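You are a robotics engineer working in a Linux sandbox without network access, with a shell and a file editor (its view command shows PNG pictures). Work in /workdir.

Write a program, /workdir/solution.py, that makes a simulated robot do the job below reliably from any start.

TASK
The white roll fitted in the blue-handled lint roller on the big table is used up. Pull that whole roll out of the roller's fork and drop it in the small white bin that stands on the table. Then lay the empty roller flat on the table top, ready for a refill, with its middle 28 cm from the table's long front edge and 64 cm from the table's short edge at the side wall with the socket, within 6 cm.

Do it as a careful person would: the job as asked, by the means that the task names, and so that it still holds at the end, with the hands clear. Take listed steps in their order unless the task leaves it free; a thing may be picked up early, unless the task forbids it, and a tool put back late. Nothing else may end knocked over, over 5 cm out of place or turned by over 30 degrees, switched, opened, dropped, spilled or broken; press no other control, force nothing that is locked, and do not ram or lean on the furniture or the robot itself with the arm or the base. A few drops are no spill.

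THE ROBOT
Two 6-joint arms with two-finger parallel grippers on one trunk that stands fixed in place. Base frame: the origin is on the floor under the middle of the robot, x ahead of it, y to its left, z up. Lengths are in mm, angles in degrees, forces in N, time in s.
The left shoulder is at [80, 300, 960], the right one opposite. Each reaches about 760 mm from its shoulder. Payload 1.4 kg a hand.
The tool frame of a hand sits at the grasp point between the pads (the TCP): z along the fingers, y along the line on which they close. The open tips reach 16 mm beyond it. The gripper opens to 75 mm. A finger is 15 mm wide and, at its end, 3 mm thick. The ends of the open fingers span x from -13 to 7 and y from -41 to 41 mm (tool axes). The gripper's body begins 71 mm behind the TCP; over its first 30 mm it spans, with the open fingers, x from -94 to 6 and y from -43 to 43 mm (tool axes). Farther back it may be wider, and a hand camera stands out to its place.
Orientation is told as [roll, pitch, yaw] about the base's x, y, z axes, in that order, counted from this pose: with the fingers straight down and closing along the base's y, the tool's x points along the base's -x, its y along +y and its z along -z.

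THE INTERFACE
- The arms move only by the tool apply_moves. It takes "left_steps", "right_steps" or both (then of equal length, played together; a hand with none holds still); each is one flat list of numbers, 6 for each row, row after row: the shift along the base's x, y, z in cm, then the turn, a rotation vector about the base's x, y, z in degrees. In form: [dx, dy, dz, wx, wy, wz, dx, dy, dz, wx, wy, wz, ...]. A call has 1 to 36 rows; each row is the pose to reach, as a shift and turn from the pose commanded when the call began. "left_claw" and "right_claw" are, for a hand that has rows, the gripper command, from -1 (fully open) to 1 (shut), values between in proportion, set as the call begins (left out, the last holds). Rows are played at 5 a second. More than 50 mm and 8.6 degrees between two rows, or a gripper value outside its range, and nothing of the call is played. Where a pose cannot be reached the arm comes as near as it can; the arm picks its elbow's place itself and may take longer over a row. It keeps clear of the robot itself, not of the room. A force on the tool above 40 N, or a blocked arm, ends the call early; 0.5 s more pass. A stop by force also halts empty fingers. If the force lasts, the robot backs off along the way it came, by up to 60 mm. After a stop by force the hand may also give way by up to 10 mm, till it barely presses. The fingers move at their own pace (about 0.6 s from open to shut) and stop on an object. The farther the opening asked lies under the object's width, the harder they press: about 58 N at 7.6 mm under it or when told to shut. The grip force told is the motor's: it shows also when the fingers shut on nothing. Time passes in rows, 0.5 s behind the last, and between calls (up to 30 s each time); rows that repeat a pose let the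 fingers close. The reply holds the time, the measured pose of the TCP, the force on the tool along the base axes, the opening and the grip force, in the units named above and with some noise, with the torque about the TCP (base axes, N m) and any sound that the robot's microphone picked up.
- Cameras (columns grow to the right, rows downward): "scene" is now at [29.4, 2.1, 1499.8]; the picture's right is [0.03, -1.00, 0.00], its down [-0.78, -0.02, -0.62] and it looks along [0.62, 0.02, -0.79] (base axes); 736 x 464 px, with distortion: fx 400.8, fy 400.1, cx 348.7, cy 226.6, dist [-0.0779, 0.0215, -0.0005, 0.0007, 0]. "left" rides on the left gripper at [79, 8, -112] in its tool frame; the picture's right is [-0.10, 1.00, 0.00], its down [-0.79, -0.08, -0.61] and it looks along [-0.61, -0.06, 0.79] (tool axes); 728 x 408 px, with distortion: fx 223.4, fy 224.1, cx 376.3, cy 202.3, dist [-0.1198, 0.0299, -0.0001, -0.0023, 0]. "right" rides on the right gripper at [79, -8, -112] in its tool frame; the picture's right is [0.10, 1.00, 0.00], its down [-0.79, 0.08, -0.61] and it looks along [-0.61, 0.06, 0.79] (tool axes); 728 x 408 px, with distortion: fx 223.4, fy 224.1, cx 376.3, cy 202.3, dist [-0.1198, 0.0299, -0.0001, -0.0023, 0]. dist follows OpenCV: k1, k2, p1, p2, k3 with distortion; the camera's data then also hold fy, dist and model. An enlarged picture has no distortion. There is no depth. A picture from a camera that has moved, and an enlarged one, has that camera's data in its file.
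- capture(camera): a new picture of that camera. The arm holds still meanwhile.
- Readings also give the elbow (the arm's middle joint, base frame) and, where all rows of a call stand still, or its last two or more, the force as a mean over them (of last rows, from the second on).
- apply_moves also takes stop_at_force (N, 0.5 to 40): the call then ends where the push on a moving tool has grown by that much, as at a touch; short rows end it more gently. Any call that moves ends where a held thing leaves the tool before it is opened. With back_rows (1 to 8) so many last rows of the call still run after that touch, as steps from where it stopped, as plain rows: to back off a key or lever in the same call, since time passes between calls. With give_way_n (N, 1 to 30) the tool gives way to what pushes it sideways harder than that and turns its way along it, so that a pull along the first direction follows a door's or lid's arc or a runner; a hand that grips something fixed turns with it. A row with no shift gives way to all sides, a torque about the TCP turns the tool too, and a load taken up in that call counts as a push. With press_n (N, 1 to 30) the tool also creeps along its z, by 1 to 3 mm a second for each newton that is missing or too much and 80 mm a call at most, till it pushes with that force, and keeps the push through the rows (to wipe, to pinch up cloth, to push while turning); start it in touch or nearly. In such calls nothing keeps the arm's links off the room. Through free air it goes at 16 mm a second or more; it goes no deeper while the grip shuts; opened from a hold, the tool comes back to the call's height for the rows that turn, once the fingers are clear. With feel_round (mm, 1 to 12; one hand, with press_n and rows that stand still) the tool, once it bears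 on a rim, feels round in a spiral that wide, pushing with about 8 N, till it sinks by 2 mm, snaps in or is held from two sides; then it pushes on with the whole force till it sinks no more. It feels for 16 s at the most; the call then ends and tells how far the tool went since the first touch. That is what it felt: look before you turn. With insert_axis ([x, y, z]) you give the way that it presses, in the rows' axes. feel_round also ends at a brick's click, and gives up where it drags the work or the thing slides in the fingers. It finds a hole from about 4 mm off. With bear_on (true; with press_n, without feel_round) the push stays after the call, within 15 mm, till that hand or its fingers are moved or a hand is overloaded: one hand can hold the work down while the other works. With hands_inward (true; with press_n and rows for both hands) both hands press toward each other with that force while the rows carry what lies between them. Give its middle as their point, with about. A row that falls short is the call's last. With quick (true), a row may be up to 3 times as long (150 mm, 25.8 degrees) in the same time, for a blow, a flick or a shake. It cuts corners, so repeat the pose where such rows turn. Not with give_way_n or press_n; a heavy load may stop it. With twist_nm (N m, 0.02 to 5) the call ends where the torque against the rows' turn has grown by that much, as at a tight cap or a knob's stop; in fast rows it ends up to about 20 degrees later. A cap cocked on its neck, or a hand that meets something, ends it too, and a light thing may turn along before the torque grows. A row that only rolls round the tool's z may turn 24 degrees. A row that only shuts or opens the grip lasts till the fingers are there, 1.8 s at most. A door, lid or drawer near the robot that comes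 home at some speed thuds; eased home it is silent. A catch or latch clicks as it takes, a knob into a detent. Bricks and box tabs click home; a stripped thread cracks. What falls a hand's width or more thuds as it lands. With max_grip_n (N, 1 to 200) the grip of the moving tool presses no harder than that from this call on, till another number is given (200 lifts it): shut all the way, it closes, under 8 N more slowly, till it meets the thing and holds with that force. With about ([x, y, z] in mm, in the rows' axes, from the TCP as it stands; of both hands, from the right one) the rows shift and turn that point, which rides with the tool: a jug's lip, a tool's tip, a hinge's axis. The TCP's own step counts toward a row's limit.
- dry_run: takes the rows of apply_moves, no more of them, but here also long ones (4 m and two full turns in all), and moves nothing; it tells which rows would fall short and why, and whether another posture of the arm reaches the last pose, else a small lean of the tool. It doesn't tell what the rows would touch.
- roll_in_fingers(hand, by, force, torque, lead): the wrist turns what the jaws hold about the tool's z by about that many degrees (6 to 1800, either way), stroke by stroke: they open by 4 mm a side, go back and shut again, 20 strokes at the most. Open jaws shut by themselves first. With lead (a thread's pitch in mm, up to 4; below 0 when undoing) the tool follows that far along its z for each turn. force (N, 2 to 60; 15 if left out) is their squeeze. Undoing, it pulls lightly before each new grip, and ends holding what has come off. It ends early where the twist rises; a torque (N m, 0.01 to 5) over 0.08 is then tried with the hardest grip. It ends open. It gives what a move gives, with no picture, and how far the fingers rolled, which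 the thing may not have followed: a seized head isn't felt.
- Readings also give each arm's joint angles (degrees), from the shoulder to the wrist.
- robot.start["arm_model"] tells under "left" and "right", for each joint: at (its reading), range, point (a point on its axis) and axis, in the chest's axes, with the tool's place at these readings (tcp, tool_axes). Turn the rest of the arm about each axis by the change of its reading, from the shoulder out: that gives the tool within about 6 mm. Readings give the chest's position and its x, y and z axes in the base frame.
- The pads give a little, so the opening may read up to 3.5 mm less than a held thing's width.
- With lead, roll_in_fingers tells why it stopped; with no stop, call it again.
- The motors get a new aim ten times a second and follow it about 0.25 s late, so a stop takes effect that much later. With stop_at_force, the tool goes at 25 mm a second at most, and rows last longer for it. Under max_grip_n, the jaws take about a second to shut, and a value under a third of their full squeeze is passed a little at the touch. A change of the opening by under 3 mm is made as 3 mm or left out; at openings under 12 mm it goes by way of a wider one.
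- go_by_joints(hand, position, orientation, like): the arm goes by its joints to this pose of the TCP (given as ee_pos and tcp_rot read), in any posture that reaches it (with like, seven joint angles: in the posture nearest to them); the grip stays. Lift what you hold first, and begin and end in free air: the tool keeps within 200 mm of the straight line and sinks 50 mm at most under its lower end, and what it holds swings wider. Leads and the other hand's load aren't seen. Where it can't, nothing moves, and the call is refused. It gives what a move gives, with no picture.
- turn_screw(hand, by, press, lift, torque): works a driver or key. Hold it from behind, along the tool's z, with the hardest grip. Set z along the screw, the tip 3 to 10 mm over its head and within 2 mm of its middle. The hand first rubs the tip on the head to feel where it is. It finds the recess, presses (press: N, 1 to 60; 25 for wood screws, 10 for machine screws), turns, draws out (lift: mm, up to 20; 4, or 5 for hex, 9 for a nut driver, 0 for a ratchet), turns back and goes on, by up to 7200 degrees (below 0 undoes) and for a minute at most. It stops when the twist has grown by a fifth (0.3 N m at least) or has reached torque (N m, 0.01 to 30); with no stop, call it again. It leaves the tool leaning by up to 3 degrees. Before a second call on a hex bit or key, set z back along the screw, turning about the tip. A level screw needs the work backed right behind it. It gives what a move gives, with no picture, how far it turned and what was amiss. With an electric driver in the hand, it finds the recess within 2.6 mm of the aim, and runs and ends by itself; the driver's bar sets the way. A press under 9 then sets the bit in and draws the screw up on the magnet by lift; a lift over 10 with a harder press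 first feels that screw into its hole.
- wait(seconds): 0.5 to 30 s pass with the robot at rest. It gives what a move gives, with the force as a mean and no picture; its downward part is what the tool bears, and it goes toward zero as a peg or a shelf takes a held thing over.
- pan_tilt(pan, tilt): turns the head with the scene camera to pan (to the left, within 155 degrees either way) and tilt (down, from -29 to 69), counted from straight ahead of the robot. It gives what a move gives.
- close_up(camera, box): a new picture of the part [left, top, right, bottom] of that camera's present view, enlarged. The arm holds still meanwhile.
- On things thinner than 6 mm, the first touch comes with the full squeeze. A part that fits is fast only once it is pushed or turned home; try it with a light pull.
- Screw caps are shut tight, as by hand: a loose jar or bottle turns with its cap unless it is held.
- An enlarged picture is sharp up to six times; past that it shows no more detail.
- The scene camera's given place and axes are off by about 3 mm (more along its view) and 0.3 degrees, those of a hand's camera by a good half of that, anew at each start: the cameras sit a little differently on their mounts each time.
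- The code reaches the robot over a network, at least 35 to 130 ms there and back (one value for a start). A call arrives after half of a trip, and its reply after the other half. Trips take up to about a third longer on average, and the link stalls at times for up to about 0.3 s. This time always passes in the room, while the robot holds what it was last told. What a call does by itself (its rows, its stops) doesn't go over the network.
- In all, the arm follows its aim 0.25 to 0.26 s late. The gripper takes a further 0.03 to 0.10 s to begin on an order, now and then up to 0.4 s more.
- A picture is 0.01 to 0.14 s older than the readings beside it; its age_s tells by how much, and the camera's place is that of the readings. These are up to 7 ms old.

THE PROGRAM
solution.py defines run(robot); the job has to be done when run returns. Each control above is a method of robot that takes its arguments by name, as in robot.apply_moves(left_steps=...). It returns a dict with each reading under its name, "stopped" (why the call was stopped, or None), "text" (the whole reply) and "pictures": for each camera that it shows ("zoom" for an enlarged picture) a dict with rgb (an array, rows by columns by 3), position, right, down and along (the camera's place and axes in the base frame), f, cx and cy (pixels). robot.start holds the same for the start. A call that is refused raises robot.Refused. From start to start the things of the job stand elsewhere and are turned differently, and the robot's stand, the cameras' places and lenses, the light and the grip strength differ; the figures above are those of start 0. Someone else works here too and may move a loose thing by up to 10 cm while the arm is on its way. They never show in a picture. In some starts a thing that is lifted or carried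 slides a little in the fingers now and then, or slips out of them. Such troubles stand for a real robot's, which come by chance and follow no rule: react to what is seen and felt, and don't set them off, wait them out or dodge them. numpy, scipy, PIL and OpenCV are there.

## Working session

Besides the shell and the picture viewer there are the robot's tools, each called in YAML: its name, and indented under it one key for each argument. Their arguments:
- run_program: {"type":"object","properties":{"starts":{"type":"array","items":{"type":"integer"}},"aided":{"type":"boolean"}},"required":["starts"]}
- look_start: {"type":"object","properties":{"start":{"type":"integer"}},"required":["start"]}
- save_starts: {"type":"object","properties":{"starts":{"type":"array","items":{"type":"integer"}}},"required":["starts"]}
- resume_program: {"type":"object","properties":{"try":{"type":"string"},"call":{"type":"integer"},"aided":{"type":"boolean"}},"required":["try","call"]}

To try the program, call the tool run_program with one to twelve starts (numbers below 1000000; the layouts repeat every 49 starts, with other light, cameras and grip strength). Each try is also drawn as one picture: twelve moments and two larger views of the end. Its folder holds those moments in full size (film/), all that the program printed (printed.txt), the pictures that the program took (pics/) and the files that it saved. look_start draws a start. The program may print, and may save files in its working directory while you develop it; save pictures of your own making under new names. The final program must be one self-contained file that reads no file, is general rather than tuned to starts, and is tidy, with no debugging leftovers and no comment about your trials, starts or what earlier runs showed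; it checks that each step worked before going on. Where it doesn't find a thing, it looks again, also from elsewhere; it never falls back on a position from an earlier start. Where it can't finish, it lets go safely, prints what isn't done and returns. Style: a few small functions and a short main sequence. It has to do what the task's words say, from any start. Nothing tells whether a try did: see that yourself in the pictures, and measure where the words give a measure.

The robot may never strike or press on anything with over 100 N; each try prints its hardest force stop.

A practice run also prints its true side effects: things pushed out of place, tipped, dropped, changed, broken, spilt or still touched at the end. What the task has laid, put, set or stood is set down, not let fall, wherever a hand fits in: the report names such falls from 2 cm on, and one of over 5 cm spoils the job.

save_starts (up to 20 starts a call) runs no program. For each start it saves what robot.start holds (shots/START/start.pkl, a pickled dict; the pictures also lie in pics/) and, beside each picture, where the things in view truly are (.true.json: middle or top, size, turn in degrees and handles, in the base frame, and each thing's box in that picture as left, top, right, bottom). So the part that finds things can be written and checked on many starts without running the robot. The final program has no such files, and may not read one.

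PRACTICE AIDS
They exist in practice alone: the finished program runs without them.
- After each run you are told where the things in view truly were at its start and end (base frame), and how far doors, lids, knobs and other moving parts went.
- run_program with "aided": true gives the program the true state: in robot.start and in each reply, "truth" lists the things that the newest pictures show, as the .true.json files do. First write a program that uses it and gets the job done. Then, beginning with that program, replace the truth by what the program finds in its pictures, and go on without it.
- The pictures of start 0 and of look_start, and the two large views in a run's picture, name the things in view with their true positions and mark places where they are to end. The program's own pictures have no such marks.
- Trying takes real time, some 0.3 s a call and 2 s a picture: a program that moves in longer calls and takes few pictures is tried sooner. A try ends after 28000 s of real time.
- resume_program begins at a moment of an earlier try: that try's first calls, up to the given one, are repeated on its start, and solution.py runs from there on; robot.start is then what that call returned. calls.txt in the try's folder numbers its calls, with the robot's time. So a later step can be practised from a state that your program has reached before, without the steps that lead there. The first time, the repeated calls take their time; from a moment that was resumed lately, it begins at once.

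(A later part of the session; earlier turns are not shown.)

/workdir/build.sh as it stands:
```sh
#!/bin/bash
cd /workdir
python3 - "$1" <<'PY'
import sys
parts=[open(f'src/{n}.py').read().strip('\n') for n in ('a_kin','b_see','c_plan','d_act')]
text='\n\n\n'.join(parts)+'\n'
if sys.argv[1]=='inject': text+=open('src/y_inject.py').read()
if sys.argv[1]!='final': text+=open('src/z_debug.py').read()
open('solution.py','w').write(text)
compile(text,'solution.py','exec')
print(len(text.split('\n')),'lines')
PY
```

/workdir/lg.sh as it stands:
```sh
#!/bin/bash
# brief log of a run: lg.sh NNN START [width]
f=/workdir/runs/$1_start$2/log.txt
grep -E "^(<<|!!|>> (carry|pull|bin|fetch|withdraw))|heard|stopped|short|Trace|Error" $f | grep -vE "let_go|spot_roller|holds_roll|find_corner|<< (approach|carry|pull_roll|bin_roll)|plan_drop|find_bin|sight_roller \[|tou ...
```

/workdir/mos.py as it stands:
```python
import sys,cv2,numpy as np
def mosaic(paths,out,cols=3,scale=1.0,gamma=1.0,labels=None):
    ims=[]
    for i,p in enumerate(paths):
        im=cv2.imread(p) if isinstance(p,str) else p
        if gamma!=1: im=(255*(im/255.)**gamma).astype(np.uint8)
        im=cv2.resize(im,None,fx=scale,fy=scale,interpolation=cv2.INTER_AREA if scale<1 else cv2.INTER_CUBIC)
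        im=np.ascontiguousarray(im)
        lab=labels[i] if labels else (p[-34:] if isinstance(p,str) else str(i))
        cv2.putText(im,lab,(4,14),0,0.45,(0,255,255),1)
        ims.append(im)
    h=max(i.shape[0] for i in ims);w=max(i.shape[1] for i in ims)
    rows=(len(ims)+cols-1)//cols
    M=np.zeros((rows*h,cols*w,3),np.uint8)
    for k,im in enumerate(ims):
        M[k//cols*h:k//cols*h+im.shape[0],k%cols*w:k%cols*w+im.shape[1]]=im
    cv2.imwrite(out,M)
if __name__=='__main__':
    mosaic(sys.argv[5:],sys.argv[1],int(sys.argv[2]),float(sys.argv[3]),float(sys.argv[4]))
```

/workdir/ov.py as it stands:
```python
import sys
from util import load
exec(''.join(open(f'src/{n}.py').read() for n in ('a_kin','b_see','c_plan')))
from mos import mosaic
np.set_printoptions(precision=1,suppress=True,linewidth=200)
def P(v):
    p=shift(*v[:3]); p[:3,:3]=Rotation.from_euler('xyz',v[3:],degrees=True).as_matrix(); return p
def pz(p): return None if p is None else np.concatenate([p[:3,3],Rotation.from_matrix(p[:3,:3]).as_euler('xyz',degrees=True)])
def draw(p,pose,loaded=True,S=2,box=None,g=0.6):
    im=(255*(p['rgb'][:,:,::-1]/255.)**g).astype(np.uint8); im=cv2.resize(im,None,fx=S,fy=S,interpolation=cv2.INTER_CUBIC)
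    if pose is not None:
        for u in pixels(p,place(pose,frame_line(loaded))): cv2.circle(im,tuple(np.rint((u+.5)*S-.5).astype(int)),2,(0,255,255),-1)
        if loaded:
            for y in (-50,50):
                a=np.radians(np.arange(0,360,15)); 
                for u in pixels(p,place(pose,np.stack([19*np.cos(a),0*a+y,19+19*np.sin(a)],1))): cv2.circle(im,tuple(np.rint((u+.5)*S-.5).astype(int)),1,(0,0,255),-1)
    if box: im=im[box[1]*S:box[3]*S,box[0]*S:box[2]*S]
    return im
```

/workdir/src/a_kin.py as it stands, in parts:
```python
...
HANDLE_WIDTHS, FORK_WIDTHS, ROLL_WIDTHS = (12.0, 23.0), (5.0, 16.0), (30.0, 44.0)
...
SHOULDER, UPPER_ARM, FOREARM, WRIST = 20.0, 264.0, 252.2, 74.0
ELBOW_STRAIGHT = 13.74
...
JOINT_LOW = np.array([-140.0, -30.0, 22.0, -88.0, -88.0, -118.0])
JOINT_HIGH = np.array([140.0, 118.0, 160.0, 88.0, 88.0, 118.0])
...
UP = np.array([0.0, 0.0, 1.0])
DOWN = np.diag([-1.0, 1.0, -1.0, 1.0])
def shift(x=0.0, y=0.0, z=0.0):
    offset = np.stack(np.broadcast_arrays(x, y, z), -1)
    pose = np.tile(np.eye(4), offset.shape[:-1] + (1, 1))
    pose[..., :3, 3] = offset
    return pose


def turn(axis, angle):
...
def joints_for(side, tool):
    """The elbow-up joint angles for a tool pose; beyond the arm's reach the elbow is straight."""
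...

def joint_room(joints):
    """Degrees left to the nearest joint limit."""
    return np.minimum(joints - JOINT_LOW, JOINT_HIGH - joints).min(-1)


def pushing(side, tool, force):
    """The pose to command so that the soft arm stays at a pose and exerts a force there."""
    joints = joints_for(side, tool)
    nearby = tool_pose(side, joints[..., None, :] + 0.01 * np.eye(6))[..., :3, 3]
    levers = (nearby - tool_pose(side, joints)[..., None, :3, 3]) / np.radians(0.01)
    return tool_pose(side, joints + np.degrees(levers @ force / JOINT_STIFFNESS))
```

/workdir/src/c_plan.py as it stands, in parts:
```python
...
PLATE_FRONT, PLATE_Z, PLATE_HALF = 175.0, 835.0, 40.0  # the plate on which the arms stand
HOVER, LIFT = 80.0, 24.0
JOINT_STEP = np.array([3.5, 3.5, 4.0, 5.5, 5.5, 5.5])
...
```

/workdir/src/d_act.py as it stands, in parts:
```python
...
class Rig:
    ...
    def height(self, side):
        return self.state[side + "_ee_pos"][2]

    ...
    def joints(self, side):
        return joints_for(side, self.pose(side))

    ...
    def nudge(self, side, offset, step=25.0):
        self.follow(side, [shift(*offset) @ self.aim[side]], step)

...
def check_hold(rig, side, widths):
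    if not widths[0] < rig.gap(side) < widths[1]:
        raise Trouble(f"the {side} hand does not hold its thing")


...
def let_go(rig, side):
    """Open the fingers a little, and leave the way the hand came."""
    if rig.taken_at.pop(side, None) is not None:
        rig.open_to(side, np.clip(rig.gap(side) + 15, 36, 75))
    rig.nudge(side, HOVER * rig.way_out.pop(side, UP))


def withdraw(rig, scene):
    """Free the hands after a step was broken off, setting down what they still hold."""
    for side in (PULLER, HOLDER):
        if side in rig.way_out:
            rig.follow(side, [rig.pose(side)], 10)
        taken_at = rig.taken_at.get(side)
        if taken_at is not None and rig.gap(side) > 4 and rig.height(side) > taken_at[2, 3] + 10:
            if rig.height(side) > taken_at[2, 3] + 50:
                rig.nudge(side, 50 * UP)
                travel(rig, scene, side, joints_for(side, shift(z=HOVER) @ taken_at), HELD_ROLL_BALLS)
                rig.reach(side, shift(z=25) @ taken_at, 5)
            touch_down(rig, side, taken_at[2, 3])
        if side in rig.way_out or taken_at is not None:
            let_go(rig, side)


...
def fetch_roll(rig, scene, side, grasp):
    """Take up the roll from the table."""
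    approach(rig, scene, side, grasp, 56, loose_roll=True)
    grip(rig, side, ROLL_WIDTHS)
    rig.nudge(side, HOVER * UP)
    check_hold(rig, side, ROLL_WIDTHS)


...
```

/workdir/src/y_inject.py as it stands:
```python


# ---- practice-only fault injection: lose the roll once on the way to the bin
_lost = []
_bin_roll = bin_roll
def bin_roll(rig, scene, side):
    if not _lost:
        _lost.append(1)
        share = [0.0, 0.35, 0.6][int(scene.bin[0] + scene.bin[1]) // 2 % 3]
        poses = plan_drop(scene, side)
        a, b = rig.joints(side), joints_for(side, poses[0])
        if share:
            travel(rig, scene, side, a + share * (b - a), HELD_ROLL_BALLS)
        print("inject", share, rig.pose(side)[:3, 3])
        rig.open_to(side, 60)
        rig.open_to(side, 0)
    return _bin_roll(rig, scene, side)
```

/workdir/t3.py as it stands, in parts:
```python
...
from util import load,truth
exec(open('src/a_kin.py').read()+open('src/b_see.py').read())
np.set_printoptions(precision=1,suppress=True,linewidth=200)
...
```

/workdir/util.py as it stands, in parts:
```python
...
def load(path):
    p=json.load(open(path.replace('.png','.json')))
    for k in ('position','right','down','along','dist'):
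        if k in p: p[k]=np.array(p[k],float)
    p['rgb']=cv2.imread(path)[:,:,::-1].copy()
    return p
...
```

```bash
cd /workdir && for s in 98 111; do ./lg.sh 024 $s 260; grep -B9 'short by' runs/024_start$s/log.txt | grep '^  #' | cut -c1-135; done; grep -B4 -A3 'stopped in' runs/024_start112/log.txt | cut -c1-190
```

```text
<< look Scene(rol [492.7 200.6 -29.9] loaded True mid [556.  164.3] bin [ 542. -148.] goal [510.9  96.5] binned False loose None)
<< plan_to_work_place Carry(left grasp [ 70.    0.   17.4 180.   30.  180. ] to mid [415. 210.] hd 80 n 19)
>> carry []
<< look Scene(rol [403.6 151.4  80.8] loaded True mid [415.2 223.5] bin [ 542. -148.] goal [510.9  96.5] binned False loose None)
<< plan_to_work_place Carry(left grasp [ 70.   0.  16. 180.   0.  -0.] to mid [415. 210.] hd 80 n 9)
>> carry []
<< look Scene(rol [404.3 136.8  80.7] loaded True mid [416.1 208.8] bin [ 542. -148.] goal [510.9  96.5] binned False loose None)
>> pull_roll []
  #130 167.8 r gap 38.2  ['heard: pop']
>> bin_roll ['right']
<< look Scene(rol [404.1 134.8  81. ] loaded False mid [415.5 206.9] bin [ 544. -148.] goal [510.9  96.5] binned True loose None)
<< plan_to_goal Carry(left grasp [ 70.   0.  16. 180.   0.  -0.] to mid [510.9  96.5] hd 70 n 10)
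>> carry []
  #184 246.3 l gap 35.6  ['left hand out of reach, approached as far as the arm can: row 4 (row 4: joint 4 at its end (1 is at the shoulder); short by 11.0 mm and 0.0 degrees)']
!! carry Trouble("a pose is out of the left arm's reach")
<< look Scene(rol [484.7  28.2  70.2] loaded False mid [509.4  96.9] bin [ 544. -148.] goal [510.9  96.5] binned True loose None)
  #177 238.7 l 1 [ 0.  0. -4.  0.  0.  0.] -> [515.  107.5 782.9] [  -3.5    2.4 -107.6] F [ 6.5 -3.8 -0.1] gap 17.6  
  #178 239.6 l 1 [ 0.  0. -4.  0.  0.  0.] -> [515.  107.  779.6] [  -3.5    2.4 -107.6] F [0.2 0.3 1.3] gap 17.6  
  #179 240.5 l 1 [ 0.  0. -4.  0.  0.  0.] -> [515.6 106.8 776.9] [  -3.4    2.3 -107.6] F [-0.3  0.5  1.5] gap 17.6  
  #180 241.3 l 1 [ 0.  0. -4.  0.  0.  0.] -> [515.6 106.9 776.5] [  -3.5    2.3 -107.6] F [-6.9  5.   4.4] gap 17.6  
  #181 242.2 l 1 [ 0.  0. -4.  0.  0.  0.] -> [515.4 106.6 776.5] [  -3.4    2.3 -107.6] F [ 2.3 -2.2  5.1] gap 17.6  
  #182 243.1 l 1 [ 0.  0. 10.  0.  0.  0.] -> [515.4 106.9 776.7] [  -3.5    2.4 -107.6] F [-9.5  5.4  1.9] gap 17.6  
  #183 244.9 l 5 [0. 0. 0. 0. 0. 0.] -> [515.5 106.7 776.8] [  -3.5    2.4 -107.6] F [-2.2  2.4  0.6] gap 35.6  
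  #184 246.3 l 4 [ 5.2 -4.1 79.7  0.   0.   0. ] -> [511.3 108.7 826.9] [  -6.3    2.9 -107.8] F [ 8.5 -4.4 -1. ] gap 35.6  ['left hand
<< look Scene(rol [329.6 -24.8  62.8] loaded True mid [363.   40.1] bin [ 492. -202.] goal [553.8   2.6] binned False loose None)
>> pull_roll []
!! approach Trouble('the bin has been moved')
!! pull_roll Trouble('the bin has been moved')
<< look Scene(rol [329.1 -24.6  63.4] loaded True mid [361.8  40.6] bin [ 546. -276.] goal [553.8   2.6] binned False loose None)
>> pull_roll []
  #94 131.8 r gap 38.5  ['heard: pop']
>> bin_roll ['right']
<< look Scene(rol [327.8 -25.2  64. ] loaded False mid [359.7  40.4] bin [ 548. -276.] goal [553.8   2.6] binned True loose None)
<< plan_to_goal Carry(left grasp [ 76.   -0.   17.4 180.   30.   -0. ] to mid [553.8   2.6] hd 110 n 14)
>> carry []
  #151 212.2 l gap 36.4  ["left hand out of reach, approached as far as the arm can: row 3 (row 3: the arm can't take that pose from this posture; short by 10.0 mm and 0.0 degrees)"]
!! carry Trouble("a pose is out of the left arm's reach")
<< look Scene(rol [576.5 -62.8 109.9] loaded False mid [551.7   5.9] bin [ 548. -276.] goal [553.8   2.6] binned True loose None)
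  #144 205.2 l 1 [ 0.  0. -4.  0.  0.  0.] -> [547.5  -5.1 784.1] [ -2.5 -26.2 -64.2] F [-2.3  1.4  1.4] gap 17.6  
  #145 206.0 l 1 [ 0.  0. -4.  0.  0.  0.] -> [547.8  -5.6 781. ] [ -2.5 -26.4 -64.2] F [ 9.2 -4.5  3. ] gap 17.6  
  #146 206.8 l 1 [ 0.  0. -4.  0.  0.  0.] -> [547.9  -5.2 780.3] [ -2.5 -26.3 -64.2] F [ 4.6 -2.3  3. ] gap 17.6  
  #147 207.7 l 1 [ 0.  0. -4.  0.  0.  0.] -> [547.9  -5.5 780.4] [ -2.5 -26.4 -64.2] F [ 8.5 -4.2  4.5] gap 17.6  
  #148 208.4 l 1 [ 0.  0. -4.  0.  0.  0.] -> [548.1  -5.5 779.8] [ -2.4 -26.5 -64.1] F [-4.3  1.8  6.4] gap 17.6  
  #149 209.2 l 1 [ 0.  0. 10.  0.  0.  0.] -> [548.1  -6.  781.1] [ -2.4 -26.6 -64.1] F [-3.7  1.8  1. ] gap 17.6  
  #150 211.1 l 5 [0. 0. 0. 0. 0. 0.] -> [546.9  -6.1 780.3] [ -2.9 -26.2 -64. ] F [-8.   3.9  2.3] gap 36.4  
  #151 212.2 l 4 [ 1.3 -6.7 79.7  0.   0.   0. ] -> [548.   -7.7 815.7] [ -3.  -26.1 -63.9] F [ 2.5 -0.5 -1.6] gap 36.4  ["left hand ou
  #94 114.7 r 1 [ 1.5 -0.8  5.7  0.3 -0.  -0.1] -> [341.1  95.4 791. ] [20.9  1.6  6.7] F [-3.2  0.9 -8.7] gap 38.0  
  #95 115.7 l 2 [-6.7  4.2 -2.7  1.2  1.3  0.1] -> [322.6 167.  773.7] [  0.2 -37.3 -81.6] F [ 0.2 -0.9 20.7] gap 17.7  
  #96 116.5 r 1 [ 1.4 -0.9  5.7  0.3 -0.  -0.1] -> [341.1  94.9 791.5] [20.8  1.7  6.7] F [ -4.7   1.9 -11.5] gap 38.0  
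  #97 117.6 l 2 [-6.7  4.2 -2.5  1.2  1.3  0. ] -> [322.5 167.5 773.3] [  0.1 -37.2 -81.5] F [ 1.6 -2.3 23.1] gap 17.7  
  #98 118.5 r 1 [ 1.4 -0.9  5.7  0.3 -0.  -0.1] -> [342.9  97.6 800.4] [21.6  1.1  6.8] F [-2.3 -1.4  2.2] gap 38.0 stopped in row 1 (left hand): the force on the tool passed its limit at 40
  #99 120.1 r 5 [  5.2 -53.4  59.7  -0.9   0.4   0.3] -> [345.   42.6 844.2] [19.3  2.5  7. ] F [-2.2 -1.9 -1.8] gap 38.0  
  #100 120.9 l 1 [-3.1  1.7 -1.2  0.5  0.7  0.1] -> [328.5 165.2 776.3] [  1.6 -38.1 -82.5] F [0.4 0.2 2. ] gap 17.7  
>> let_go ['left']
```

```bash
cd /workdir && cat > t21.py <<'E'
exec(open('ov.py').read())
def tp(pos,rot): return shift(*pos)@turn('z',rot[2])@turn('y',rot[1])@turn('x',rot[0])@DOWN
for pos,rot in (([548,-7.7,815.7],[-3,-26.1,-63.9]),([548,-7.7,835],[-3,-26.1,-63.9]),([548.1,-6,781.1],[-2.4,-26.6,-64.1]),([562.3,-23,786.4],[4.6,-33,-63.9]),([511.3,108.7,826.9],[-6.3,2.9,-107.8]),([511.3,108.7,846.9],[-6.3,2.9,-107.8])):
    print(joints_for('left',tp(pos,rot)))
import pickle
st=pickle.load(open('shots/0/start.pkl','rb'))
for j in st['arm_model']['left']['joints']: print(j['range'],j['at'])
E
python3 t21.py; grep -h "^15[01] \|^ *15[01]" runs/024_start111/calls.txt | cut -c1-400; grep -h -o "short by.*" runs/02*/log.txt | sort | uniq -c
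```

```text
[-29.6  79.6  13.7  66.3 -16.9 -31.9]
[-29.6  77.5  13.7  68.4 -16.9 -31.9]
[-29.5  73.   35.   50.9 -16.8 -32. ]
[-31.   65.8  50.6  32.7 -13.1 -27.9]
[-28.6  74.1  22.6  90.1   1.7 -79. ]
[-28.6  76.3  13.7  96.7   1.7 -79. ]
150 211.1 s apply_moves
151 212.2 s apply_moves
      1 short by 0.0 mm and 3.0 degrees)"]
      1 short by 10.0 mm and 0.0 degrees)"]
      1 short by 11.0 mm and 0.0 degrees)']Traceback (most recent call last):
  File "/workdir/t21.py", line 7, in <module>
    for j in st['arm_model']['left']['joints']: print(j['range'],j['at'])
             ~~~~~~~~~~~~~~~~~~~~~~~^^^^^^^^^^
KeyError: 'joints'
```

```bash
cd /workdir && python3 - <<'E'
p='src/a_kin.py'; s=open(p).read()
old=s[s.index('def joint_room('):s.index('def pushing(')]
new='''def joint_room(joints):
    """Degrees left to the nearest joint limit, where 2 mm short of the full stretch count as one."""
    slack = (UPPER_ARM + FOREARM) * (1 - np.cos(np.radians(joints[..., 2] - ELBOW_STRAIGHT) / 2))
    return np.minimum(np.minimum(joints - JOINT_LOW, JOINT_HIGH - joints).min(-1), slack / 2)


'''
s=s.replace(old,new); open(p,'w').write(s)
p='src/d_act.py'; s=open(p).read()
s=s.replace('rig.nudge(side, HOVER * rig.way_out.pop(side, UP))','rig.nudge(side, CLEAR * rig.way_out.pop(side, UP))')
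s=s.replace('''    rig.nudge(side, HOVER * UP)
    check_hold(rig, side, ROLL_WIDTHS)''','''    rig.nudge(side, CLEAR * UP)
    check_hold(rig, side, ROLL_WIDTHS)''')
s=s.replace('''            if rig.height(side) > taken_at[2, 3] + 50:
                rig.nudge(side, 50 * UP)''','''            if rig.height(side) > taken_at[2, 3] + CLEAR:
                rig.nudge(side, CLEAR * UP)''')
open(p,'w').write(s)
p='src/c_plan.py'; s=open(p).read()
s=s.replace('HOVER, LIFT = 80.0, 24.0','LIFT, CLEAR, HOVER = 24.0, 55.0, 80.0  # heights for carrying, for leaving and for the first sight')
open(p,'w').write(s)
E
timeout 550 python3 t4.py > /tmp/t4.txt; grep -c NONE /tmp/t4.txt;  sed -E 's/ ease / /g; s/ [0-9.]+ [0-9.]+$//' /tmp/t4.txt | python3 -c "
import sys,re
for l in sys.stdin:
    v=[float(x) for x in re.findall(r'(?:st|way|end|lie) (-?\d+)',l)]+[float(x) for x in re.findall(r'pe (-?\d+) d',l)]+[3*float(re.search(r'drop \d+ (-?\d+)',l)[1])]
    if min(v)<26 or 'off 0' not in l: print(l.rstrip()[:170])
"
```

```text
0
10 pe  -34 r g0 to [355.  30.]  120 st 68 way 10 end 47 lie 79 pe 28 d 231 | l g0 to [488.  64.]   60 st 75 way 59 end 40 lie 101 off 0 | drop 75 19 22
20 pe  -10 l g0 to [355. 150.]   70 st 35 way 38 end 97 lie 42 pe 41 d 245 | l g10 to [507.  44.]   10 st 45 way 20 end 20 lie 21 off 23 | drop 75 44 22
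21 pe  -28 l g0 to [310. 180.]  100 st 42 way 51 end 88 lie 42 pe 41 d 243 | l g7 to [507.  60.] -130 st 43 way 8 end 24 lie 8 off 36 | drop 75 45 22
29 pe  -26 l g0 to [295. 240.]  100 st 86 way 26 end 72 lie 61 pe 25 d 188 | l g11 to [523. 100.]  150 st 68 way 31 end 50 lie 38 off 0 | drop 75 30 22
31 pe  -25 l g0 to [460. 165.]   70 st 81 way 55 end 85 lie 47 pe 41 d 258 | l g6 to [559.  -8.]  170 st 22 way 22 end 34 lie 31 off 0 | drop 75 32 22
33 pe  -61 l g0 to [310. 195.]  100 st 43 way 40 end 88 lie 31 pe 38 d 236 | l g11 to [531.  44.]  180 st 94 way 16 end 35 lie 21 off 18 | drop 75 32 22
42 pe  -25 l g0 to [295. 225.]  100 st 44 way 41 end 73 lie 21 pe 33 d 216 | l g11 to [488.  64.]  150 st 79 way 31 end 60 lie 33 off 0 | drop 75 16 22
43 pe  -25 l g0 to [325. 165.]  100 st 44 way 60 end 103 lie 42 pe 42 d 248 | l g11 to [551.  25.] -170 st 110 way 10 end 10 lie 10 off 33 | drop 75 40 22
```

```bash
cd /workdir && ./build.sh dev
```

```text
1044 lines
```

run_program:
  starts: [163,164,165,166,169,170,171,172,173,174]

```text
start 163: the program ran to its end; ended at 188 s after 155 calls; force stops 0; side effects: none; picture: runs/025_start163/film.png
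truly, at the start (base frame, mm): blue lint roller middle [333.0, 43.0, 774.0], turned -32.0 degrees; blue roller's fitted roll middle [372.0, 105.0, 779.0], turned -32.0 degrees; table bin middle [508.0, -170.0, 820.0], turned -35.0 degrees; clothes care table top [547.0, 300.0, 760.0], turned -45.0 degrees; blue roller drum middle [372.0, 105.0, 779.0], turned to 0.0 degrees (shut 0.0, open 360.0); blue roller's outer sheet middle [679.0, 170.0, 780.0], its own corners [[664.0, 218.0, 807.0], [717.0, 136.0, 807.0], [687.0, 116.0, 802.0], [634.0, 199.0, 802.0]], 48% lying open; polo shirt middle [394.0, 649.0, 762.0], its own corners (two of the hem, then the upper outer ends) [[6.0, 613.0, 762.0], [358.0, 260.0, 762.0], [774.0, 487.0, 761.0], [233.0, 1029.0, 761.0]], the middle of its top edge [615.0, 870.0, 762.0], 100% lying open; wrapped refill drum middle [788.0, 258.0, 779.0], turned to 0.0 degrees (shut 0.0, open 360.0); refill wrapper middle [788.0, 258.0, 780.0], its own corners [[745.0, 281.0, 799.0], [830.0, 232.0, 799.0], [829.0, 230.0, 799.0], [744.0, 279.0, 799.0]], 37% lying open; top care table drawer middle [750.0, -278.0, 618.0], slid to 0.0 (shut 0.0, open 359.0)
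truly, at the end (base frame, mm): blue lint roller middle [526.0, 22.0, 768.0], turned 180.0 degrees; blue roller's fitted roll middle [525.0, -167.0, 818.0], turned -159.0 degrees; table bin middle [509.0, -170.0, 820.0], turned -35.0 degrees; clothes care table top [547.0, 300.0, 760.0], turned -45.0 degrees; polo shirt middle [394.0, 649.0, 762.0], its own corners (two of the hem, then the upper outer ends) [[6.0, 613.0, 762.0], [358.0, 260.0, 762.0], [774.0, 487.0, 761.0], [233.0, 1029.0, 761.0]], the middle of its top edge [615.0, 870.0, 762.0], 100% lying open; blue roller drum middle [525.0, -167.0, 818.0], turned to -1.3 degrees (shut 0.0, open 360.0)
truly, parts that move: blue roller drum turns from 0 (shut) to 360 (open) degrees: 0 at the start, -15.7 to 1 on the way, -1.3 at the end; wrapped refill drum turns from 0 (shut) to 360 (open) degrees: 0 at the start, 0 to 0 on the way, 0 at the end; top care table drawer slides from 0 (shut) to 359 (open) mm: 0 at the start, 0 to 0 on the way, 0 at the end; fabric spray pump slides from 0 (shut) to 5 (open) mm: -0 at the start, -0 to -0 on the way, -0 at the end

start 164: the program ran to its end; ended at 207 s after 159 calls; force stops 0; side effects: none; picture: runs/025_start164/film.png
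truly, at the start (base frame, mm): blue lint roller middle [416.0, 82.0, 774.0], turned 91.0 degrees; blue roller's fitted roll middle [343.0, 81.0, 779.0], turned 91.0 degrees; table bin middle [637.0, -120.0, 820.0], turned -160.0 degrees; clothes care table top [618.0, 371.0, 760.0], turned -45.0 degrees; blue roller drum middle [343.0, 81.0, 779.0], turned to 0.0 degrees (shut 0.0, open 360.0); blue roller's outer sheet middle [749.0, 240.0, 780.0], its own corners [[734.0, 289.0, 807.0], [788.0, 207.0, 807.0], [758.0, 187.0, 802.0], [704.0, 269.0, 802.0]], 48% lying open; polo shirt middle [464.0, 719.0, 762.0], its own corners (two of the hem, then the upper outer ends) [[77.0, 684.0, 762.0], [428.0, 331.0, 762.0], [844.0, 558.0, 761.0], [303.0, 1100.0, 761.0]], the middle of its top edge [686.0, 940.0, 762.0], 100% lying open
truly, at the end (base frame, mm): blue lint roller middle [599.0, 85.0, 768.0], turned -140.0 degrees; blue roller's fitted roll middle [655.0, -115.0, 820.0], turned -151.0 degrees; table bin middle [638.0, -119.0, 820.0], turned -160.0 degrees; clothes care table top [618.0, 371.0, 760.0], turned -45.0 degrees; polo shirt middle [464.0, 719.0, 762.0], its own corners (two of the hem, then the upper outer ends) [[77.0, 684.0, 762.0], [428.0, 331.0, 762.0], [844.0, 558.0, 761.0], [303.0, 1100.0, 761.0]], the middle of its top edge [686.0, 940.0, 762.0], 100% lying open; dusting cloth middle [39.0, 786.0, 763.0], its own corners [[-75.0, 778.0, 763.0], [44.0, 675.0, 764.0], [149.0, 792.0, 763.0], [30.0, 895.0, 764.0]], 100% lying open
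truly, parts that move: blue roller drum turns from 0 (shut) to 360 (open) degrees: 0 at the start, -27.4 to 0.5 on the way, -22.6 at the end; top care table drawer slides from 0 (shut) to 359 (open) mm: 0 at the start, 0 to 0 on the way, 0 at the end; wrapped refill drum turns from 0 (shut) to 360 (open) degrees: 0 at the start, 0 to 0 on the way, 0 at the end

start 165: the program ran to its end; ended at 199 s after 150 calls; force stops 0; side effects: none; picture: runs/025_start165/film.png
truly, at the start (base frame, mm): blue lint roller middle [383.0, 139.0, 774.0], turned 103.0 degrees; blue roller's fitted roll middle [312.0, 122.0, 779.0], turned 103.0 degrees; table bin middle [509.0, -180.0, 820.0], turned -64.0 degrees; clothes care table top [547.0, 300.0, 760.0], turned -45.0 degrees; blue roller drum middle [312.0, 122.0, 779.0], turned to 0.0 degrees (shut 0.0, open 360.0); blue roller's outer sheet middle [679.0, 170.0, 780.0], its own corners [[664.0, 218.0, 807.0], [717.0, 136.0, 807.0], [687.0, 116.0, 802.0], [634.0, 199.0, 802.0]], 48% lying open; polo shirt middle [394.0, 649.0, 762.0], its own corners (two of the hem, then the upper outer ends) [[6.0, 613.0, 762.0], [358.0, 260.0, 762.0], [774.0, 487.0, 761.0], [233.0, 1029.0, 761.0]], the middle of its top edge [615.0, 870.0, 762.0], 100% lying open; wrapped refill drum middle [788.0, 258.0, 779.0], turned to 0.0 degrees (shut 0.0, open 360.0); refill wrapper middle [788.0, 258.0, 780.0], its own corners [[745.0, 281.0, 799.0], [830.0, 232.0, 799.0], [829.0, 230.0, 799.0], [744.0, 279.0, 799.0]], 37% lying open; top care table drawer middle [750.0, -278.0, 618.0], slid to 0.0 (shut 0.0, open 359.0)
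truly, at the end (base frame, mm): blue lint roller middle [517.0, 27.0, 768.0], turned -179.0 degrees; blue roller's fitted roll middle [520.0, -169.0, 818.0], turned -150.0 degrees; table bin middle [509.0, -179.0, 820.0], turned -64.0 degrees; clothes care table top [547.0, 300.0, 760.0], turned -45.0 degrees; polo shirt middle [394.0, 649.0, 762.0], its own corners (two of the hem, then the upper outer ends) [[6.0, 613.0, 762.0], [358.0, 260.0, 762.0], [774.0, 487.0, 761.0], [233.0, 1029.0, 761.0]], the middle of its top edge [615.0, 870.0, 762.0], 100% lying open
truly, parts that move: blue roller drum turns from 0 (shut) to 360 (open) degrees: 0 at the start, -65.8 to 0.1 on the way, -65.8 at the end; wrapped refill drum turns from 0 (shut) to 360 (open) degrees: 0 at the start, 0 to 0 on the way, 0 at the end; top care table drawer slides from 0 (shut) to 359 (open) mm: 0 at the start, 0 to 0 on the way, 0 at the end; fabric spray pump slides from 0 (shut) to 5 (open) mm: -0 at the start, -0 to -0 on the way, -0 at the end

start 166: the program ran to its end; ended at 239 s after 195 calls; force stops 0; side effects: none; picture: runs/025_start166/film.png
truly, at the start (base frame, mm): blue lint roller middle [487.0, 63.0, 774.0], turned 20.0 degrees; blue roller's fitted roll middle [462.0, 132.0, 779.0], turned 20.0 degrees; table bin middle [537.0, -158.0, 820.0], turned 129.0 degrees; clothes care table top [583.0, 335.0, 760.0], turned -45.0 degrees; blue roller drum middle [462.0, 132.0, 779.0], turned to 0.0 degrees (shut 0.0, open 360.0); blue roller's outer sheet middle [714.0, 205.0, 780.0], its own corners [[699.0, 254.0, 807.0], [752.0, 171.0, 807.0], [722.0, 152.0, 802.0], [669.0, 234.0, 802.0]], 48% lying open; polo shirt middle [429.0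, 684.0, 762.0], its own corners (two of the hem, then the upper outer ends) [[42.0, 649.0, 762.0], [393.0, 295.0, 762.0], [809.0, 522.0, 761.0], [268.0, 1064.0, 761.0]], the middle of its top edge [650.0, 905.0, 762.0], 100% lying open; wrapped refill drum middle [824.0, 293.0, 779.0], turned to 0.0 degrees (shut 0.0, open 360.0); refill wrapper middle [824.0, 293.0, 780.0], its own corners [[780.0, 316.0, 799.0], [865.0, 267.0, 799.0], [864.0, 265.0, 799.0], [779.0, 314.0, 799.0]], 37% lying open
truly, at the end (base frame, mm): blue lint roller middle [558.0, 54.0, 768.0], turned -151.0 degrees; blue roller's fitted roll middle [555.0, -152.0, 820.0], turned -142.0 degrees; table bin middle [538.0, -158.0, 820.0], turned 129.0 degrees; clothes care table top [583.0, 335.0, 760.0], turned -45.0 degrees; polo shirt middle [429.0, 684.0, 762.0], its own corners (two of the hem, then the upper outer ends) [[42.0, 649.0, 762.0], [393.0, 295.0, 762.0], [809.0, 522.0, 761.0], [268.0, 1064.0, 761.0]], the middle of its top edge [650.0, 905.0, 762.0], 100% lying open
truly, parts that move: blue roller drum turns from 0 (shut) to 360 (open) degrees: 0 at the start, -1.3 to 19.2 on the way, 19.2 at the end; wrapped refill drum turns from 0 (shut) to 360 (open) degrees: 0 at the start, 0 to 0 on the way, 0 at the end; top care table drawer slides from 0 (shut) to 359 (open) mm: 0 at the start, 0 to 0 on the way, 0 at the end

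start 169: the program ran to its end; ended at 202 s after 154 calls; force stops 0; side effects: none; picture: runs/025_start169/film.png
truly, at the start (base frame, mm): blue lint roller middle [539.0, 113.0, 774.0], turned 118.0 degrees; table bin middle [481.0, -123.0, 820.0], turned -63.0 degrees; clothes care table top [583.0, 335.0, 760.0], turned -45.0 degrees; blue roller drum middle [474.0, 78.0, 779.0], turned to 0.0 degrees (shut 0.0, open 360.0); blue roller's outer sheet middle [714.0, 205.0, 780.0], its own corners [[699.0, 254.0, 807.0], [752.0, 171.0, 807.0], [722.0, 152.0, 802.0], [669.0, 234.0, 802.0]], 48% lying open; polo shirt middle [429.0, 684.0, 762.0], its own corners (two of the hem, then the upper outer ends) [[42.0, 649.0, 762.0], [393.0, 295.0, 762.0], [809.0, 522.0, 761.0], [268.0, 1064.0, 761.0]], the middle of its top edge [650.0, 905.0, 762.0], 100% lying open; wrapped refill drum middle [824.0, 293.0, 779.0], turned to 0.0 degrees (shut 0.0, open 360.0); refill wrapper middle [824.0, 293.0, 780.0], its own corners [[780.0, 316.0, 799.0], [865.0, 267.0, 799.0], [864.0, 265.0, 799.0], [779.0, 314.0, 799.0]], 37% lying open
truly, at the end (base frame, mm): blue lint roller middle [549.0, 66.0, 768.0], turned -170.0 degrees; blue roller's fitted roll middle [497.0, -120.0, 819.0], turned -167.0 degrees; table bin middle [482.0, -123.0, 820.0], turned -63.0 degrees; clothes care table top [583.0, 335.0, 760.0], turned -45.0 degrees; polo shirt middle [429.0, 684.0, 762.0], its own corners (two of the hem, then the upper outer ends) [[42.0, 649.0, 762.0], [393.0, 295.0, 762.0], [809.0, 522.0, 761.0], [268.0, 1064.0, 761.0]], the middle of its top edge [650.0, 905.0, 762.0], 100% lying open
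truly, parts that move: blue roller drum turns from 0 (shut) to 360 (open) degrees: 0 at the start, -1.7 to 6.1 on the way, -1.7 at the end; wrapped refill drum turns from 0 (shut) to 360 (open) degrees: 0 at the start, 0 to 0 on the way, 0 at the end; fabric spray pump slides from 0 (shut) to 5 (open) mm: -0 at the start, -0 to -0 on the way, -0 at the end; top care table drawer slides from 0 (shut) to 359 (open) mm: 0 at the start, 0 to 0 on the way, 0 at the end

start 170: the program ran to its end; ended at 192 s after 155 calls; force stops 0; side effects: none; picture: runs/025_start170/film.png
truly, at the start (base frame, mm): blue lint roller middle [418.0, 65.0, 774.0], turned 120.0 degrees; blue roller's fitted roll middle [354.0, 29.0, 779.0], turned 120.0 degrees; table bin middle [504.0, -115.0, 820.0], turned -117.0 degrees; clothes care table top [618.0, 300.0, 760.0], turned -45.0 degrees; blue roller drum middle [354.0, 29.0, 779.0], turned to 0.0 degrees (shut 0.0, open 360.0); polo shirt middle [464.0, 649.0, 762.0], its own corners (two of the hem, then the upper outer ends) [[77.0, 613.0, 762.0], [428.0, 260.0, 762.0], [844.0, 487.0, 761.0], [303.0, 1029.0, 761.0]], the middle of its top edge [686.0, 870.0, 762.0], 100% lying open; blue roller's outer sheet middle [749.0, 170.0, 780.0], its own corners [[734.0, 218.0, 807.0], [788.0, 136.0, 807.0], [758.0, 116.0, 802.0], [704.0, 199.0, 802.0]], 48% lying open
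truly, at the end (base frame, mm): blue lint roller middle [576.0, 38.0, 768.0], turned -130.0 degrees; blue roller's fitted roll middle [519.0, -114.0, 817.0], turned -160.0 degrees; table bin middle [505.0, -115.0, 820.0], turned -117.0 degrees; clothes care table top [618.0, 300.0, 760.0], turned -45.0 degrees; polo shirt middle [464.0, 649.0, 762.0], its own corners (two of the hem, then the upper outer ends) [[77.0, 613.0, 762.0], [428.0, 260.0, 762.0], [844.0, 487.0, 761.0], [303.0, 1029.0, 761.0]], the middle of its top edge [686.0, 870.0, 762.0], 100% lying open; dusting cloth middle [39.0, 715.0, 763.0], its own corners [[-75.0, 707.0, 763.0], [44.0, 604.0, 764.0], [149.0, 722.0, 763.0], [30.0, 824.0, 764.0]], 100% lying open
truly, parts that move: blue roller drum turns from 0 (shut) to 360 (open) degrees: 0 at the start, -0.2 to 7.5 on the way, 7.5 at the end; wrapped refill drum turns from 0 (shut) to 360 (open) degrees: 0 at the start, 0 to 0 on the way, 0 at the end; top care table drawer slides from 0 (shut) to 359 (open) mm: 0 at the start, 0 to 0 on the way, 0 at the end

start 171: the program ran to its end; ended at 153 s after 121 calls; force stops 0; side effects: none; picture: runs/025_start171/film.png
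truly, at the start (base frame, mm): blue lint roller middle [438.0, 25.0, 774.0], turned -172.0 degrees; table bin middle [544.0, -251.0, 820.0], turned 142.0 degrees; clothes care table top [618.0, 300.0, 760.0], turned -45.0 degrees; blue roller drum middle [448.0, -48.0, 779.0], turned to 0.0 degrees (shut 0.0, open 360.0); polo shirt middle [464.0, 649.0, 762.0], its own corners (two of the hem, then the upper outer ends) [[77.0, 613.0, 762.0], [428.0, 260.0, 762.0], [844.0, 487.0, 761.0], [303.0, 1029.0, 761.0]], the middle of its top edge [686.0, 870.0, 762.0], 100% lying open; blue roller's outer sheet middle [749.0, 170.0, 780.0], its own corners [[734.0, 218.0, 807.0], [788.0, 136.0, 807.0], [758.0, 116.0, 802.0], [704.0, 199.0, 802.0]], 48% lying open
truly, at the end (base frame, mm): blue lint roller middle [596.0, 12.0, 768.0], turned -164.0 degrees; blue roller's fitted roll middle [561.0, -246.0, 819.0], turned -170.0 degrees; table bin middle [545.0, -251.0, 820.0], turned 142.0 degrees; clothes care table top [618.0, 300.0, 760.0], turned -45.0 degrees; polo shirt middle [464.0, 649.0, 762.0], its own corners (two of the hem, then the upper outer ends) [[77.0, 613.0, 762.0], [428.0, 260.0, 762.0], [844.0, 487.0, 761.0], [303.0, 1029.0, 761.0]], the middle of its top edge [686.0, 870.0, 762.0], 100% lying open; blue roller drum middle [561.0, -246.0, 819.0], turned to 42.8 degrees (shut 0.0, open 360.0)
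truly, parts that move: blue roller drum turns from 0 (shut) to 360 (open) degrees: 0 at the start, -0.2 to 42.8 on the way, 42.8 at the end; top care table drawer slides from 0 (shut) to 359 (open) mm: 0 at the start, 0 to 0 on the way, 0 at the end; wrapped refill drum turns from 0 (shut) to 360 (open) degrees: 0 at the start, 0 to 0 on the way, 0 at the end
Step broken off: something holds the left hand back

start 172: the program ran to its end; ended at 197 s after 155 calls; force stops 0; side effects: none; picture: runs/025_start172/film.png
truly, at the start (base frame, mm): blue lint roller middle [367.0, -23.0, 774.0], turned -104.0 degrees; table bin middle [572.0, -245.0, 820.0], turned 76.0 degrees; clothes care table top [583.0, 335.0, 760.0], turned -45.0 degrees; blue roller drum middle [439.0, -42.0, 779.0], turned to 0.0 degrees (shut 0.0, open 360.0); blue roller's outer sheet middle [714.0, 205.0, 780.0], its own corners [[699.0, 254.0, 807.0], [752.0, 171.0, 807.0], [722.0, 152.0, 802.0], [669.0, 234.0, 802.0]], 48% lying open; polo shirt middle [429.0, 684.0, 762.0], its own corners (two of the hem, then the upper outer ends) [[42.0, 649.0, 762.0], [393.0, 295.0, 762.0], [809.0, 522.0, 761.0], [268.0, 1064.0, 761.0]], the middle of its top edge [650.0, 905.0, 762.0], 100% lying open; wrapped refill drum middle [824.0, 293.0, 779.0], turned to 0.0 degrees (shut 0.0, open 360.0); refill wrapper middle [824.0, 293.0, 780.0], its own corners [[780.0, 316.0, 799.0], [865.0, 267.0, 799.0], [864.0, 265.0, 799.0], [779.0, 314.0, 799.0]], 37% lying open
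truly, at the end (base frame, mm): blue lint roller middle [555.0, 58.0, 768.0], turned -150.0 degrees; blue roller's fitted roll middle [586.0, -241.0, 818.0], turned -170.0 degrees; table bin middle [573.0, -245.0, 820.0], turned 76.0 degrees; clothes care table top [583.0, 335.0, 760.0], turned -45.0 degrees; polo shirt middle [429.0, 684.0, 762.0], its own corners (two of the hem, then the upper outer ends) [[42.0, 649.0, 762.0], [393.0, 295.0, 762.0], [809.0, 522.0, 761.0], [268.0, 1064.0, 761.0]], the middle of its top edge [650.0, 905.0, 762.0], 100% lying open; blue roller drum middle [586.0, -241.0, 818.0], turned to 8.3 degrees (shut 0.0, open 360.0)
truly, parts that move: blue roller drum turns from 0 (shut) to 360 (open) degrees: 0 at the start, -15 to 8.7 on the way, 8.3 at the end; wrapped refill drum turns from 0 (shut) to 360 (open) degrees: 0 at the start, 0 to 0 on the way, 0 at the end; top care table drawer slides from 0 (shut) to 359 (open) mm: 0 at the start, 0 to 0 on the way, 0 at the end

start 173: the program ran to its end; ended at 191 s after 161 calls; force stops 0; side effects: none; picture: runs/025_start173/film.png
truly, at the start (base frame, mm): blue lint roller middle [447.0, 11.0, 774.0], turned -53.0 degrees; table bin middle [558.0, -192.0, 820.0], turned 37.0 degrees; clothes care table top [583.0, 335.0, 760.0], turned -45.0 degrees; blue roller drum middle [505.0, 56.0, 779.0], turned to 0.0 degrees (shut 0.0, open 360.0); blue roller's outer sheet middle [714.0, 205.0, 780.0], its own corners [[699.0, 254.0, 807.0], [752.0, 171.0, 807.0], [722.0, 152.0, 802.0], [669.0, 234.0, 802.0]], 48% lying open; polo shirt middle [429.0, 684.0, 762.0], its own corners (two of the hem, then the upper outer ends) [[42.0, 649.0, 762.0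], [393.0, 295.0, 762.0], [809.0, 522.0, 761.0], [268.0, 1064.0, 761.0]], the middle of its top edge [650.0, 905.0, 762.0], 100% lying open; wrapped refill drum middle [824.0, 293.0, 779.0], turned to 0.0 degrees (shut 0.0, open 360.0); refill wrapper middle [824.0, 293.0, 780.0], its own corners [[780.0, 316.0, 799.0], [865.0, 267.0, 799.0], [864.0, 265.0, 799.0], [779.0, 314.0, 799.0]], 37% lying open
truly, at the end (base frame, mm): blue lint roller middle [558.0, 62.0, 768.0], turned -159.0 degrees; blue roller's fitted roll middle [571.0, -179.0, 819.0], turned -149.0 degrees; table bin middle [559.0, -191.0, 820.0], turned 37.0 degrees; clothes care table top [583.0, 335.0, 760.0], turned -45.0 degrees; polo shirt middle [429.0, 684.0, 762.0], its own corners (two of the hem, then the upper outer ends) [[42.0, 649.0, 762.0], [393.0, 295.0, 762.0], [809.0, 522.0, 761.0], [268.0, 1064.0, 761.0]], the middle of its top edge [650.0, 905.0, 762.0], 100% lying open
truly, parts that move: blue roller drum turns from 0 (shut) to 360 (open) degrees: 0 at the start, -8.4 to 42.6 on the way, 42.6 at the end; wrapped refill drum turns from 0 (shut) to 360 (open) degrees: 0 at the start, 0 to 0 on the way, 0 at the end; top care table drawer slides from 0 (shut) to 359 (open) mm: 0 at the start, 0 to 0 on the way, 0 at the end

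start 174: the program ran to its end; ended at 198 s after 161 calls; force stops 0; side effects: none; picture: runs/025_start174/film.png
truly, at the start (base frame, mm): blue lint roller middle [383.0, -40.0, 774.0], turned -4.0 degrees; blue roller's fitted roll middle [387.0, 33.0, 779.0], turned -4.0 degrees; table bin middle [493.0, -227.0, 820.0], turned 103.0 degrees; clothes care table top [547.0, 300.0, 760.0], turned -45.0 degrees; blue roller drum middle [387.0, 33.0, 779.0], turned to 0.0 degrees (shut 0.0, open 360.0); blue roller's outer sheet middle [679.0, 170.0, 780.0], its own corners [[664.0, 218.0, 807.0], [717.0, 136.0, 807.0], [687.0, 116.0, 802.0], [634.0, 199.0, 802.0]], 48% lying open; polo shirt middle [394.0, 649.0, 762.0], its own corners (two of the hem, then the upper outer ends) [[6.0, 613.0, 762.0], [358.0, 260.0, 762.0], [774.0, 487.0, 761.0], [233.0, 1029.0, 761.0]], the middle of its top edge [615.0, 870.0, 762.0], 100% lying open; wrapped refill drum middle [788.0, 258.0, 779.0], turned to 0.0 degrees (shut 0.0, open 360.0); refill wrapper middle [788.0, 258.0, 780.0], its own corners [[745.0, 281.0, 799.0], [830.0, 232.0, 799.0], [829.0, 230.0, 799.0], [744.0, 279.0, 799.0]], 37% lying open; top care table drawer middle [750.0, -278.0, 618.0], slid to 0.0 (shut 0.0, open 359.0)
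truly, at the end (base frame, mm): blue lint roller middle [516.0, 28.0, 768.0], turned -179.0 degrees; blue roller's fitted roll middle [509.0, -225.0, 819.0], turned 174.0 degrees; table bin middle [494.0, -227.0, 820.0], turned 103.0 degrees; clothes care table top [547.0, 300.0, 760.0], turned -45.0 degrees; polo shirt middle [394.0, 649.0, 762.0], its own corners (two of the hem, then the upper outer ends) [[6.0, 613.0, 762.0], [358.0, 260.0, 762.0], [774.0, 487.0, 761.0], [233.0, 1029.0, 761.0]], the middle of its top edge [615.0, 870.0, 762.0], 100% lying open; blue roller drum middle [509.0, -225.0, 819.0], turned to -22.1 degrees (shut 0.0, open 360.0)
truly, parts that move: blue roller drum turns from 0 (shut) to 360 (open) degrees: 0 at the start, -22.1 to 0 on the way, -22.1 at the end; wrapped refill drum turns from 0 (shut) to 360 (open) degrees: 0 at the start, 0 to 0 on the way, 0 at the end; top care table drawer slides from 0 (shut) to 359 (open) mm: 0 at the start, 0 to 0 on the way, 0 at the end; fabric spray pump slides from 0 (shut) to 5 (open) mm: -0 at the start, -0 to -0 on the way, -0 at the end
```

```bash
cd /workdir && ./lg.sh 025 166 130;  ./lg.sh 025 171 130; grep -B14 -A8 -m1 '^!!' runs/025_start171/log.txt | grep -v '^<< find' | cut -c1-150
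```

```text
<< look Scene(rol [471.5 127.7 -70.2] loaded True mid [496.2  59.1] bin [ 546. -162.] goal [565.9  53.9] binned False loose None)
<< plan_to_work_place Carry(left grasp [ 70.    0.   17.4 180.   30.  180. ] to mid [460. 165.] hd 70 n 24)
>> carry []
<< look Scene(rol [449.6 112.   71.6] loaded True mid [472.7 181.3] bin [ 546. -162.] goal [565.9  53.9] binned False loose None)
<< plan_to_work_place Carry(left grasp [ 70.   0.  16. 180.   0.  -0.] to mid [460. 165.] hd 70 n 9)
>> carry []
<< look Scene(rol [430.5  96.4  71.4] loaded True mid [453.9 165.6] bin [ 546. -162.] goal [565.9  53.9] binned False loose None)
>> pull_roll []
  #132 156.6 r gap 38.2  ['heard: pop']
>> bin_roll ['right']
<< look Scene(rol [428.4  96.1  71.5] loaded False mid [451.5 165.4] bin [ 548. -162.] goal [565.9  53.9] binned True loose None)
<< plan_to_goal Carry(left grasp [ 76.   -0.   17.4 180.   30.   -0. ] to mid [565.9  53.9] hd 120 n 11)
>> carry []
<< look Scene(rol [602.7 -14.  119.3] loaded False mid [567.   49.7] bin [ 548. -162.] goal [565.9  53.9] binned True loose None)
<< look Scene(rol [450.1 -48.1  97.9] loaded True mid [440.   24.2] bin [ 548. -250.] goal [592.3  26.2] binned False loose None)
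>> pull_roll []
  #61 71.3 l gap 17.7  ['heard: pop']
>> bin_roll ['right']
  #76 99.7 r gap 52.9  ['heard: thud']
<< look Scene(rol [447.4 -48.   98.2] loaded False mid [436.9  24.2] bin [ 548. -250.] goal [592.3  26.2] binned True loose None)
<< plan_to_goal Carry(left grasp [134.2  -0.   17.1 180.   35.   -0. ] to mid [592.3  26.2] hd 110 n 11)
>> carry []
!! carry Trouble('something holds the left hand back')
<< look Scene(rol [618.5 -58.2 106.4] loaded False mid [597.9  11.8] bin [ 548. -250.] goal [592.3  26.2] binned True loose None)
  #96 123.5 l 1 [ 0.3 -0.1 -4.   0.   0.   0. ] -> [429.6  72.9 789.1] [  4.5 -36.1 -87.8] F [-1.3  1.3  2.2] gap 39.8  
  #97 124.3 l 1 [ 0.3 -0.1 -4.   0.   0.   0. ] -> [430.6  72.7 785.3] [  4.6 -36.1 -87.9] F [-2.1  1.3  1.7] gap 39.8  
  #98 125.2 l 1 [ 0.3 -0.1 -4.   0.   0.   0. ] -> [430.1  72.4 780.3] [  4.4 -36.  -87.8] F [-1.6  1.4  2. ] gap 39.8  
  #99 126.0 l 1 [ 0.3 -0.1 -4.   0.   0.   0. ] -> [430.5  72.  779.8] [  4.5 -36.1 -87.8] F [-1.7  2.3  4.6] gap 39.8  
  #100 126.8 l 1 [ 0.3 -0.1 -4.   0.   0.   0. ] -> [430.5  71.9 779.4] [  4.4 -36.1 -87.8] F [-4.2  4.4  5.8] gap 39.8  
  #101 127.7 l 1 [-0.7  0.1 10.   0.   0.   0. ] -> [430.6  72.  780.4] [  4.5 -36.1 -87.8] F [0.1 1.  0.9] gap 39.8  
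<< touch_down 2.0 0.0s
<< approach None 0.2s
  #102 129.5 l 5 [0. 0. 0. 0. 0. 0.] -> [430.6  71.6 780.3] [  4.5 -35.9 -87.9] F [-0.6  0.5  0.2] gap 17.1  
  #103 -1.0 capture {'camera': 'scene'}
  #104 132.7 l 12 [144.2  -0.4  31.3  -0.2  -0.1  11.4] -> [574.4  64.8 815.5] [  5.3 -36.7 -77.4] F [-8.3  2.1  0.5] gap 17.2  
  #105 133.6 l 1 [ -0.7   5.7 -17.2   0.6   0.8   0.8] -> [579.2  63.8 811.5] [  5.6 -37.5 -77.1] F [-9.5  3.   3.1] gap 17.2  
  #106 134.4 l 1 [ -5.5   6.7 -13.2   1.4   1.2   0.3] -> [578.1  66.3 804. ] [  5.4 -37.2 -76.7] F [-1.3 -0.8  4.7] gap 17.2  
!! carry Trouble('something holds the left hand back')
  #107 135.8 l 4 [ 10.5 -16.6  24.1  -3.1  -3.   -1.2] -> [577.6  63.9 804.6] [  5.4 -37.5 -77.1] F [-4.6  2.4  1. ] gap 17.2  
  #108 136.7 l 1 [ 0.  0. -4.  0.  0.  0.] -> [578.2  65.2 804.8] [  5.4 -37.6 -77. ] F [ 1.5 -0.3  0.2] gap 17.2  
  #109 137.5 l 1 [ 0.  0. -4.  0.  0.  0.] -> [579.4  64.4 804.3] [  5.7 -37.7 -77.2] F [ 1.6 -0.8  1.7] gap 17.2  
  #110 138.3 l 1 [ 0.  0. -4.  0.  0.  0.] -> [581.3  63.8 803.7] [  6.3 -38.  -77.5] F [-0.8 -0.2  2.9] gap 17.2  
  #111 139.1 l 1 [ 0.  0. -4.  0.  0.  0.] -> [582.5  62.8 802.6] [  6.6 -38.4 -77.8] F [0.6 0.3 2.7] gap 17.2  
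  #112 140.1 l 1 [ 0.  0. -4.  0.  0.  0.] -> [583.3  61.9 801.3] [  6.8 -38.7 -78. ] F [ 0.7 -0.7  2.4] gap 17.2  
  #113 140.9 l 1 [ 0.  0. 10.  0.  0.  0.] -> [582.8  61.4 801.7] [  6.7 -38.7 -77.9] F [ 1.2 -0.6  0.5] gap 17.2  
<< touch_down 20.9 0.0s
```

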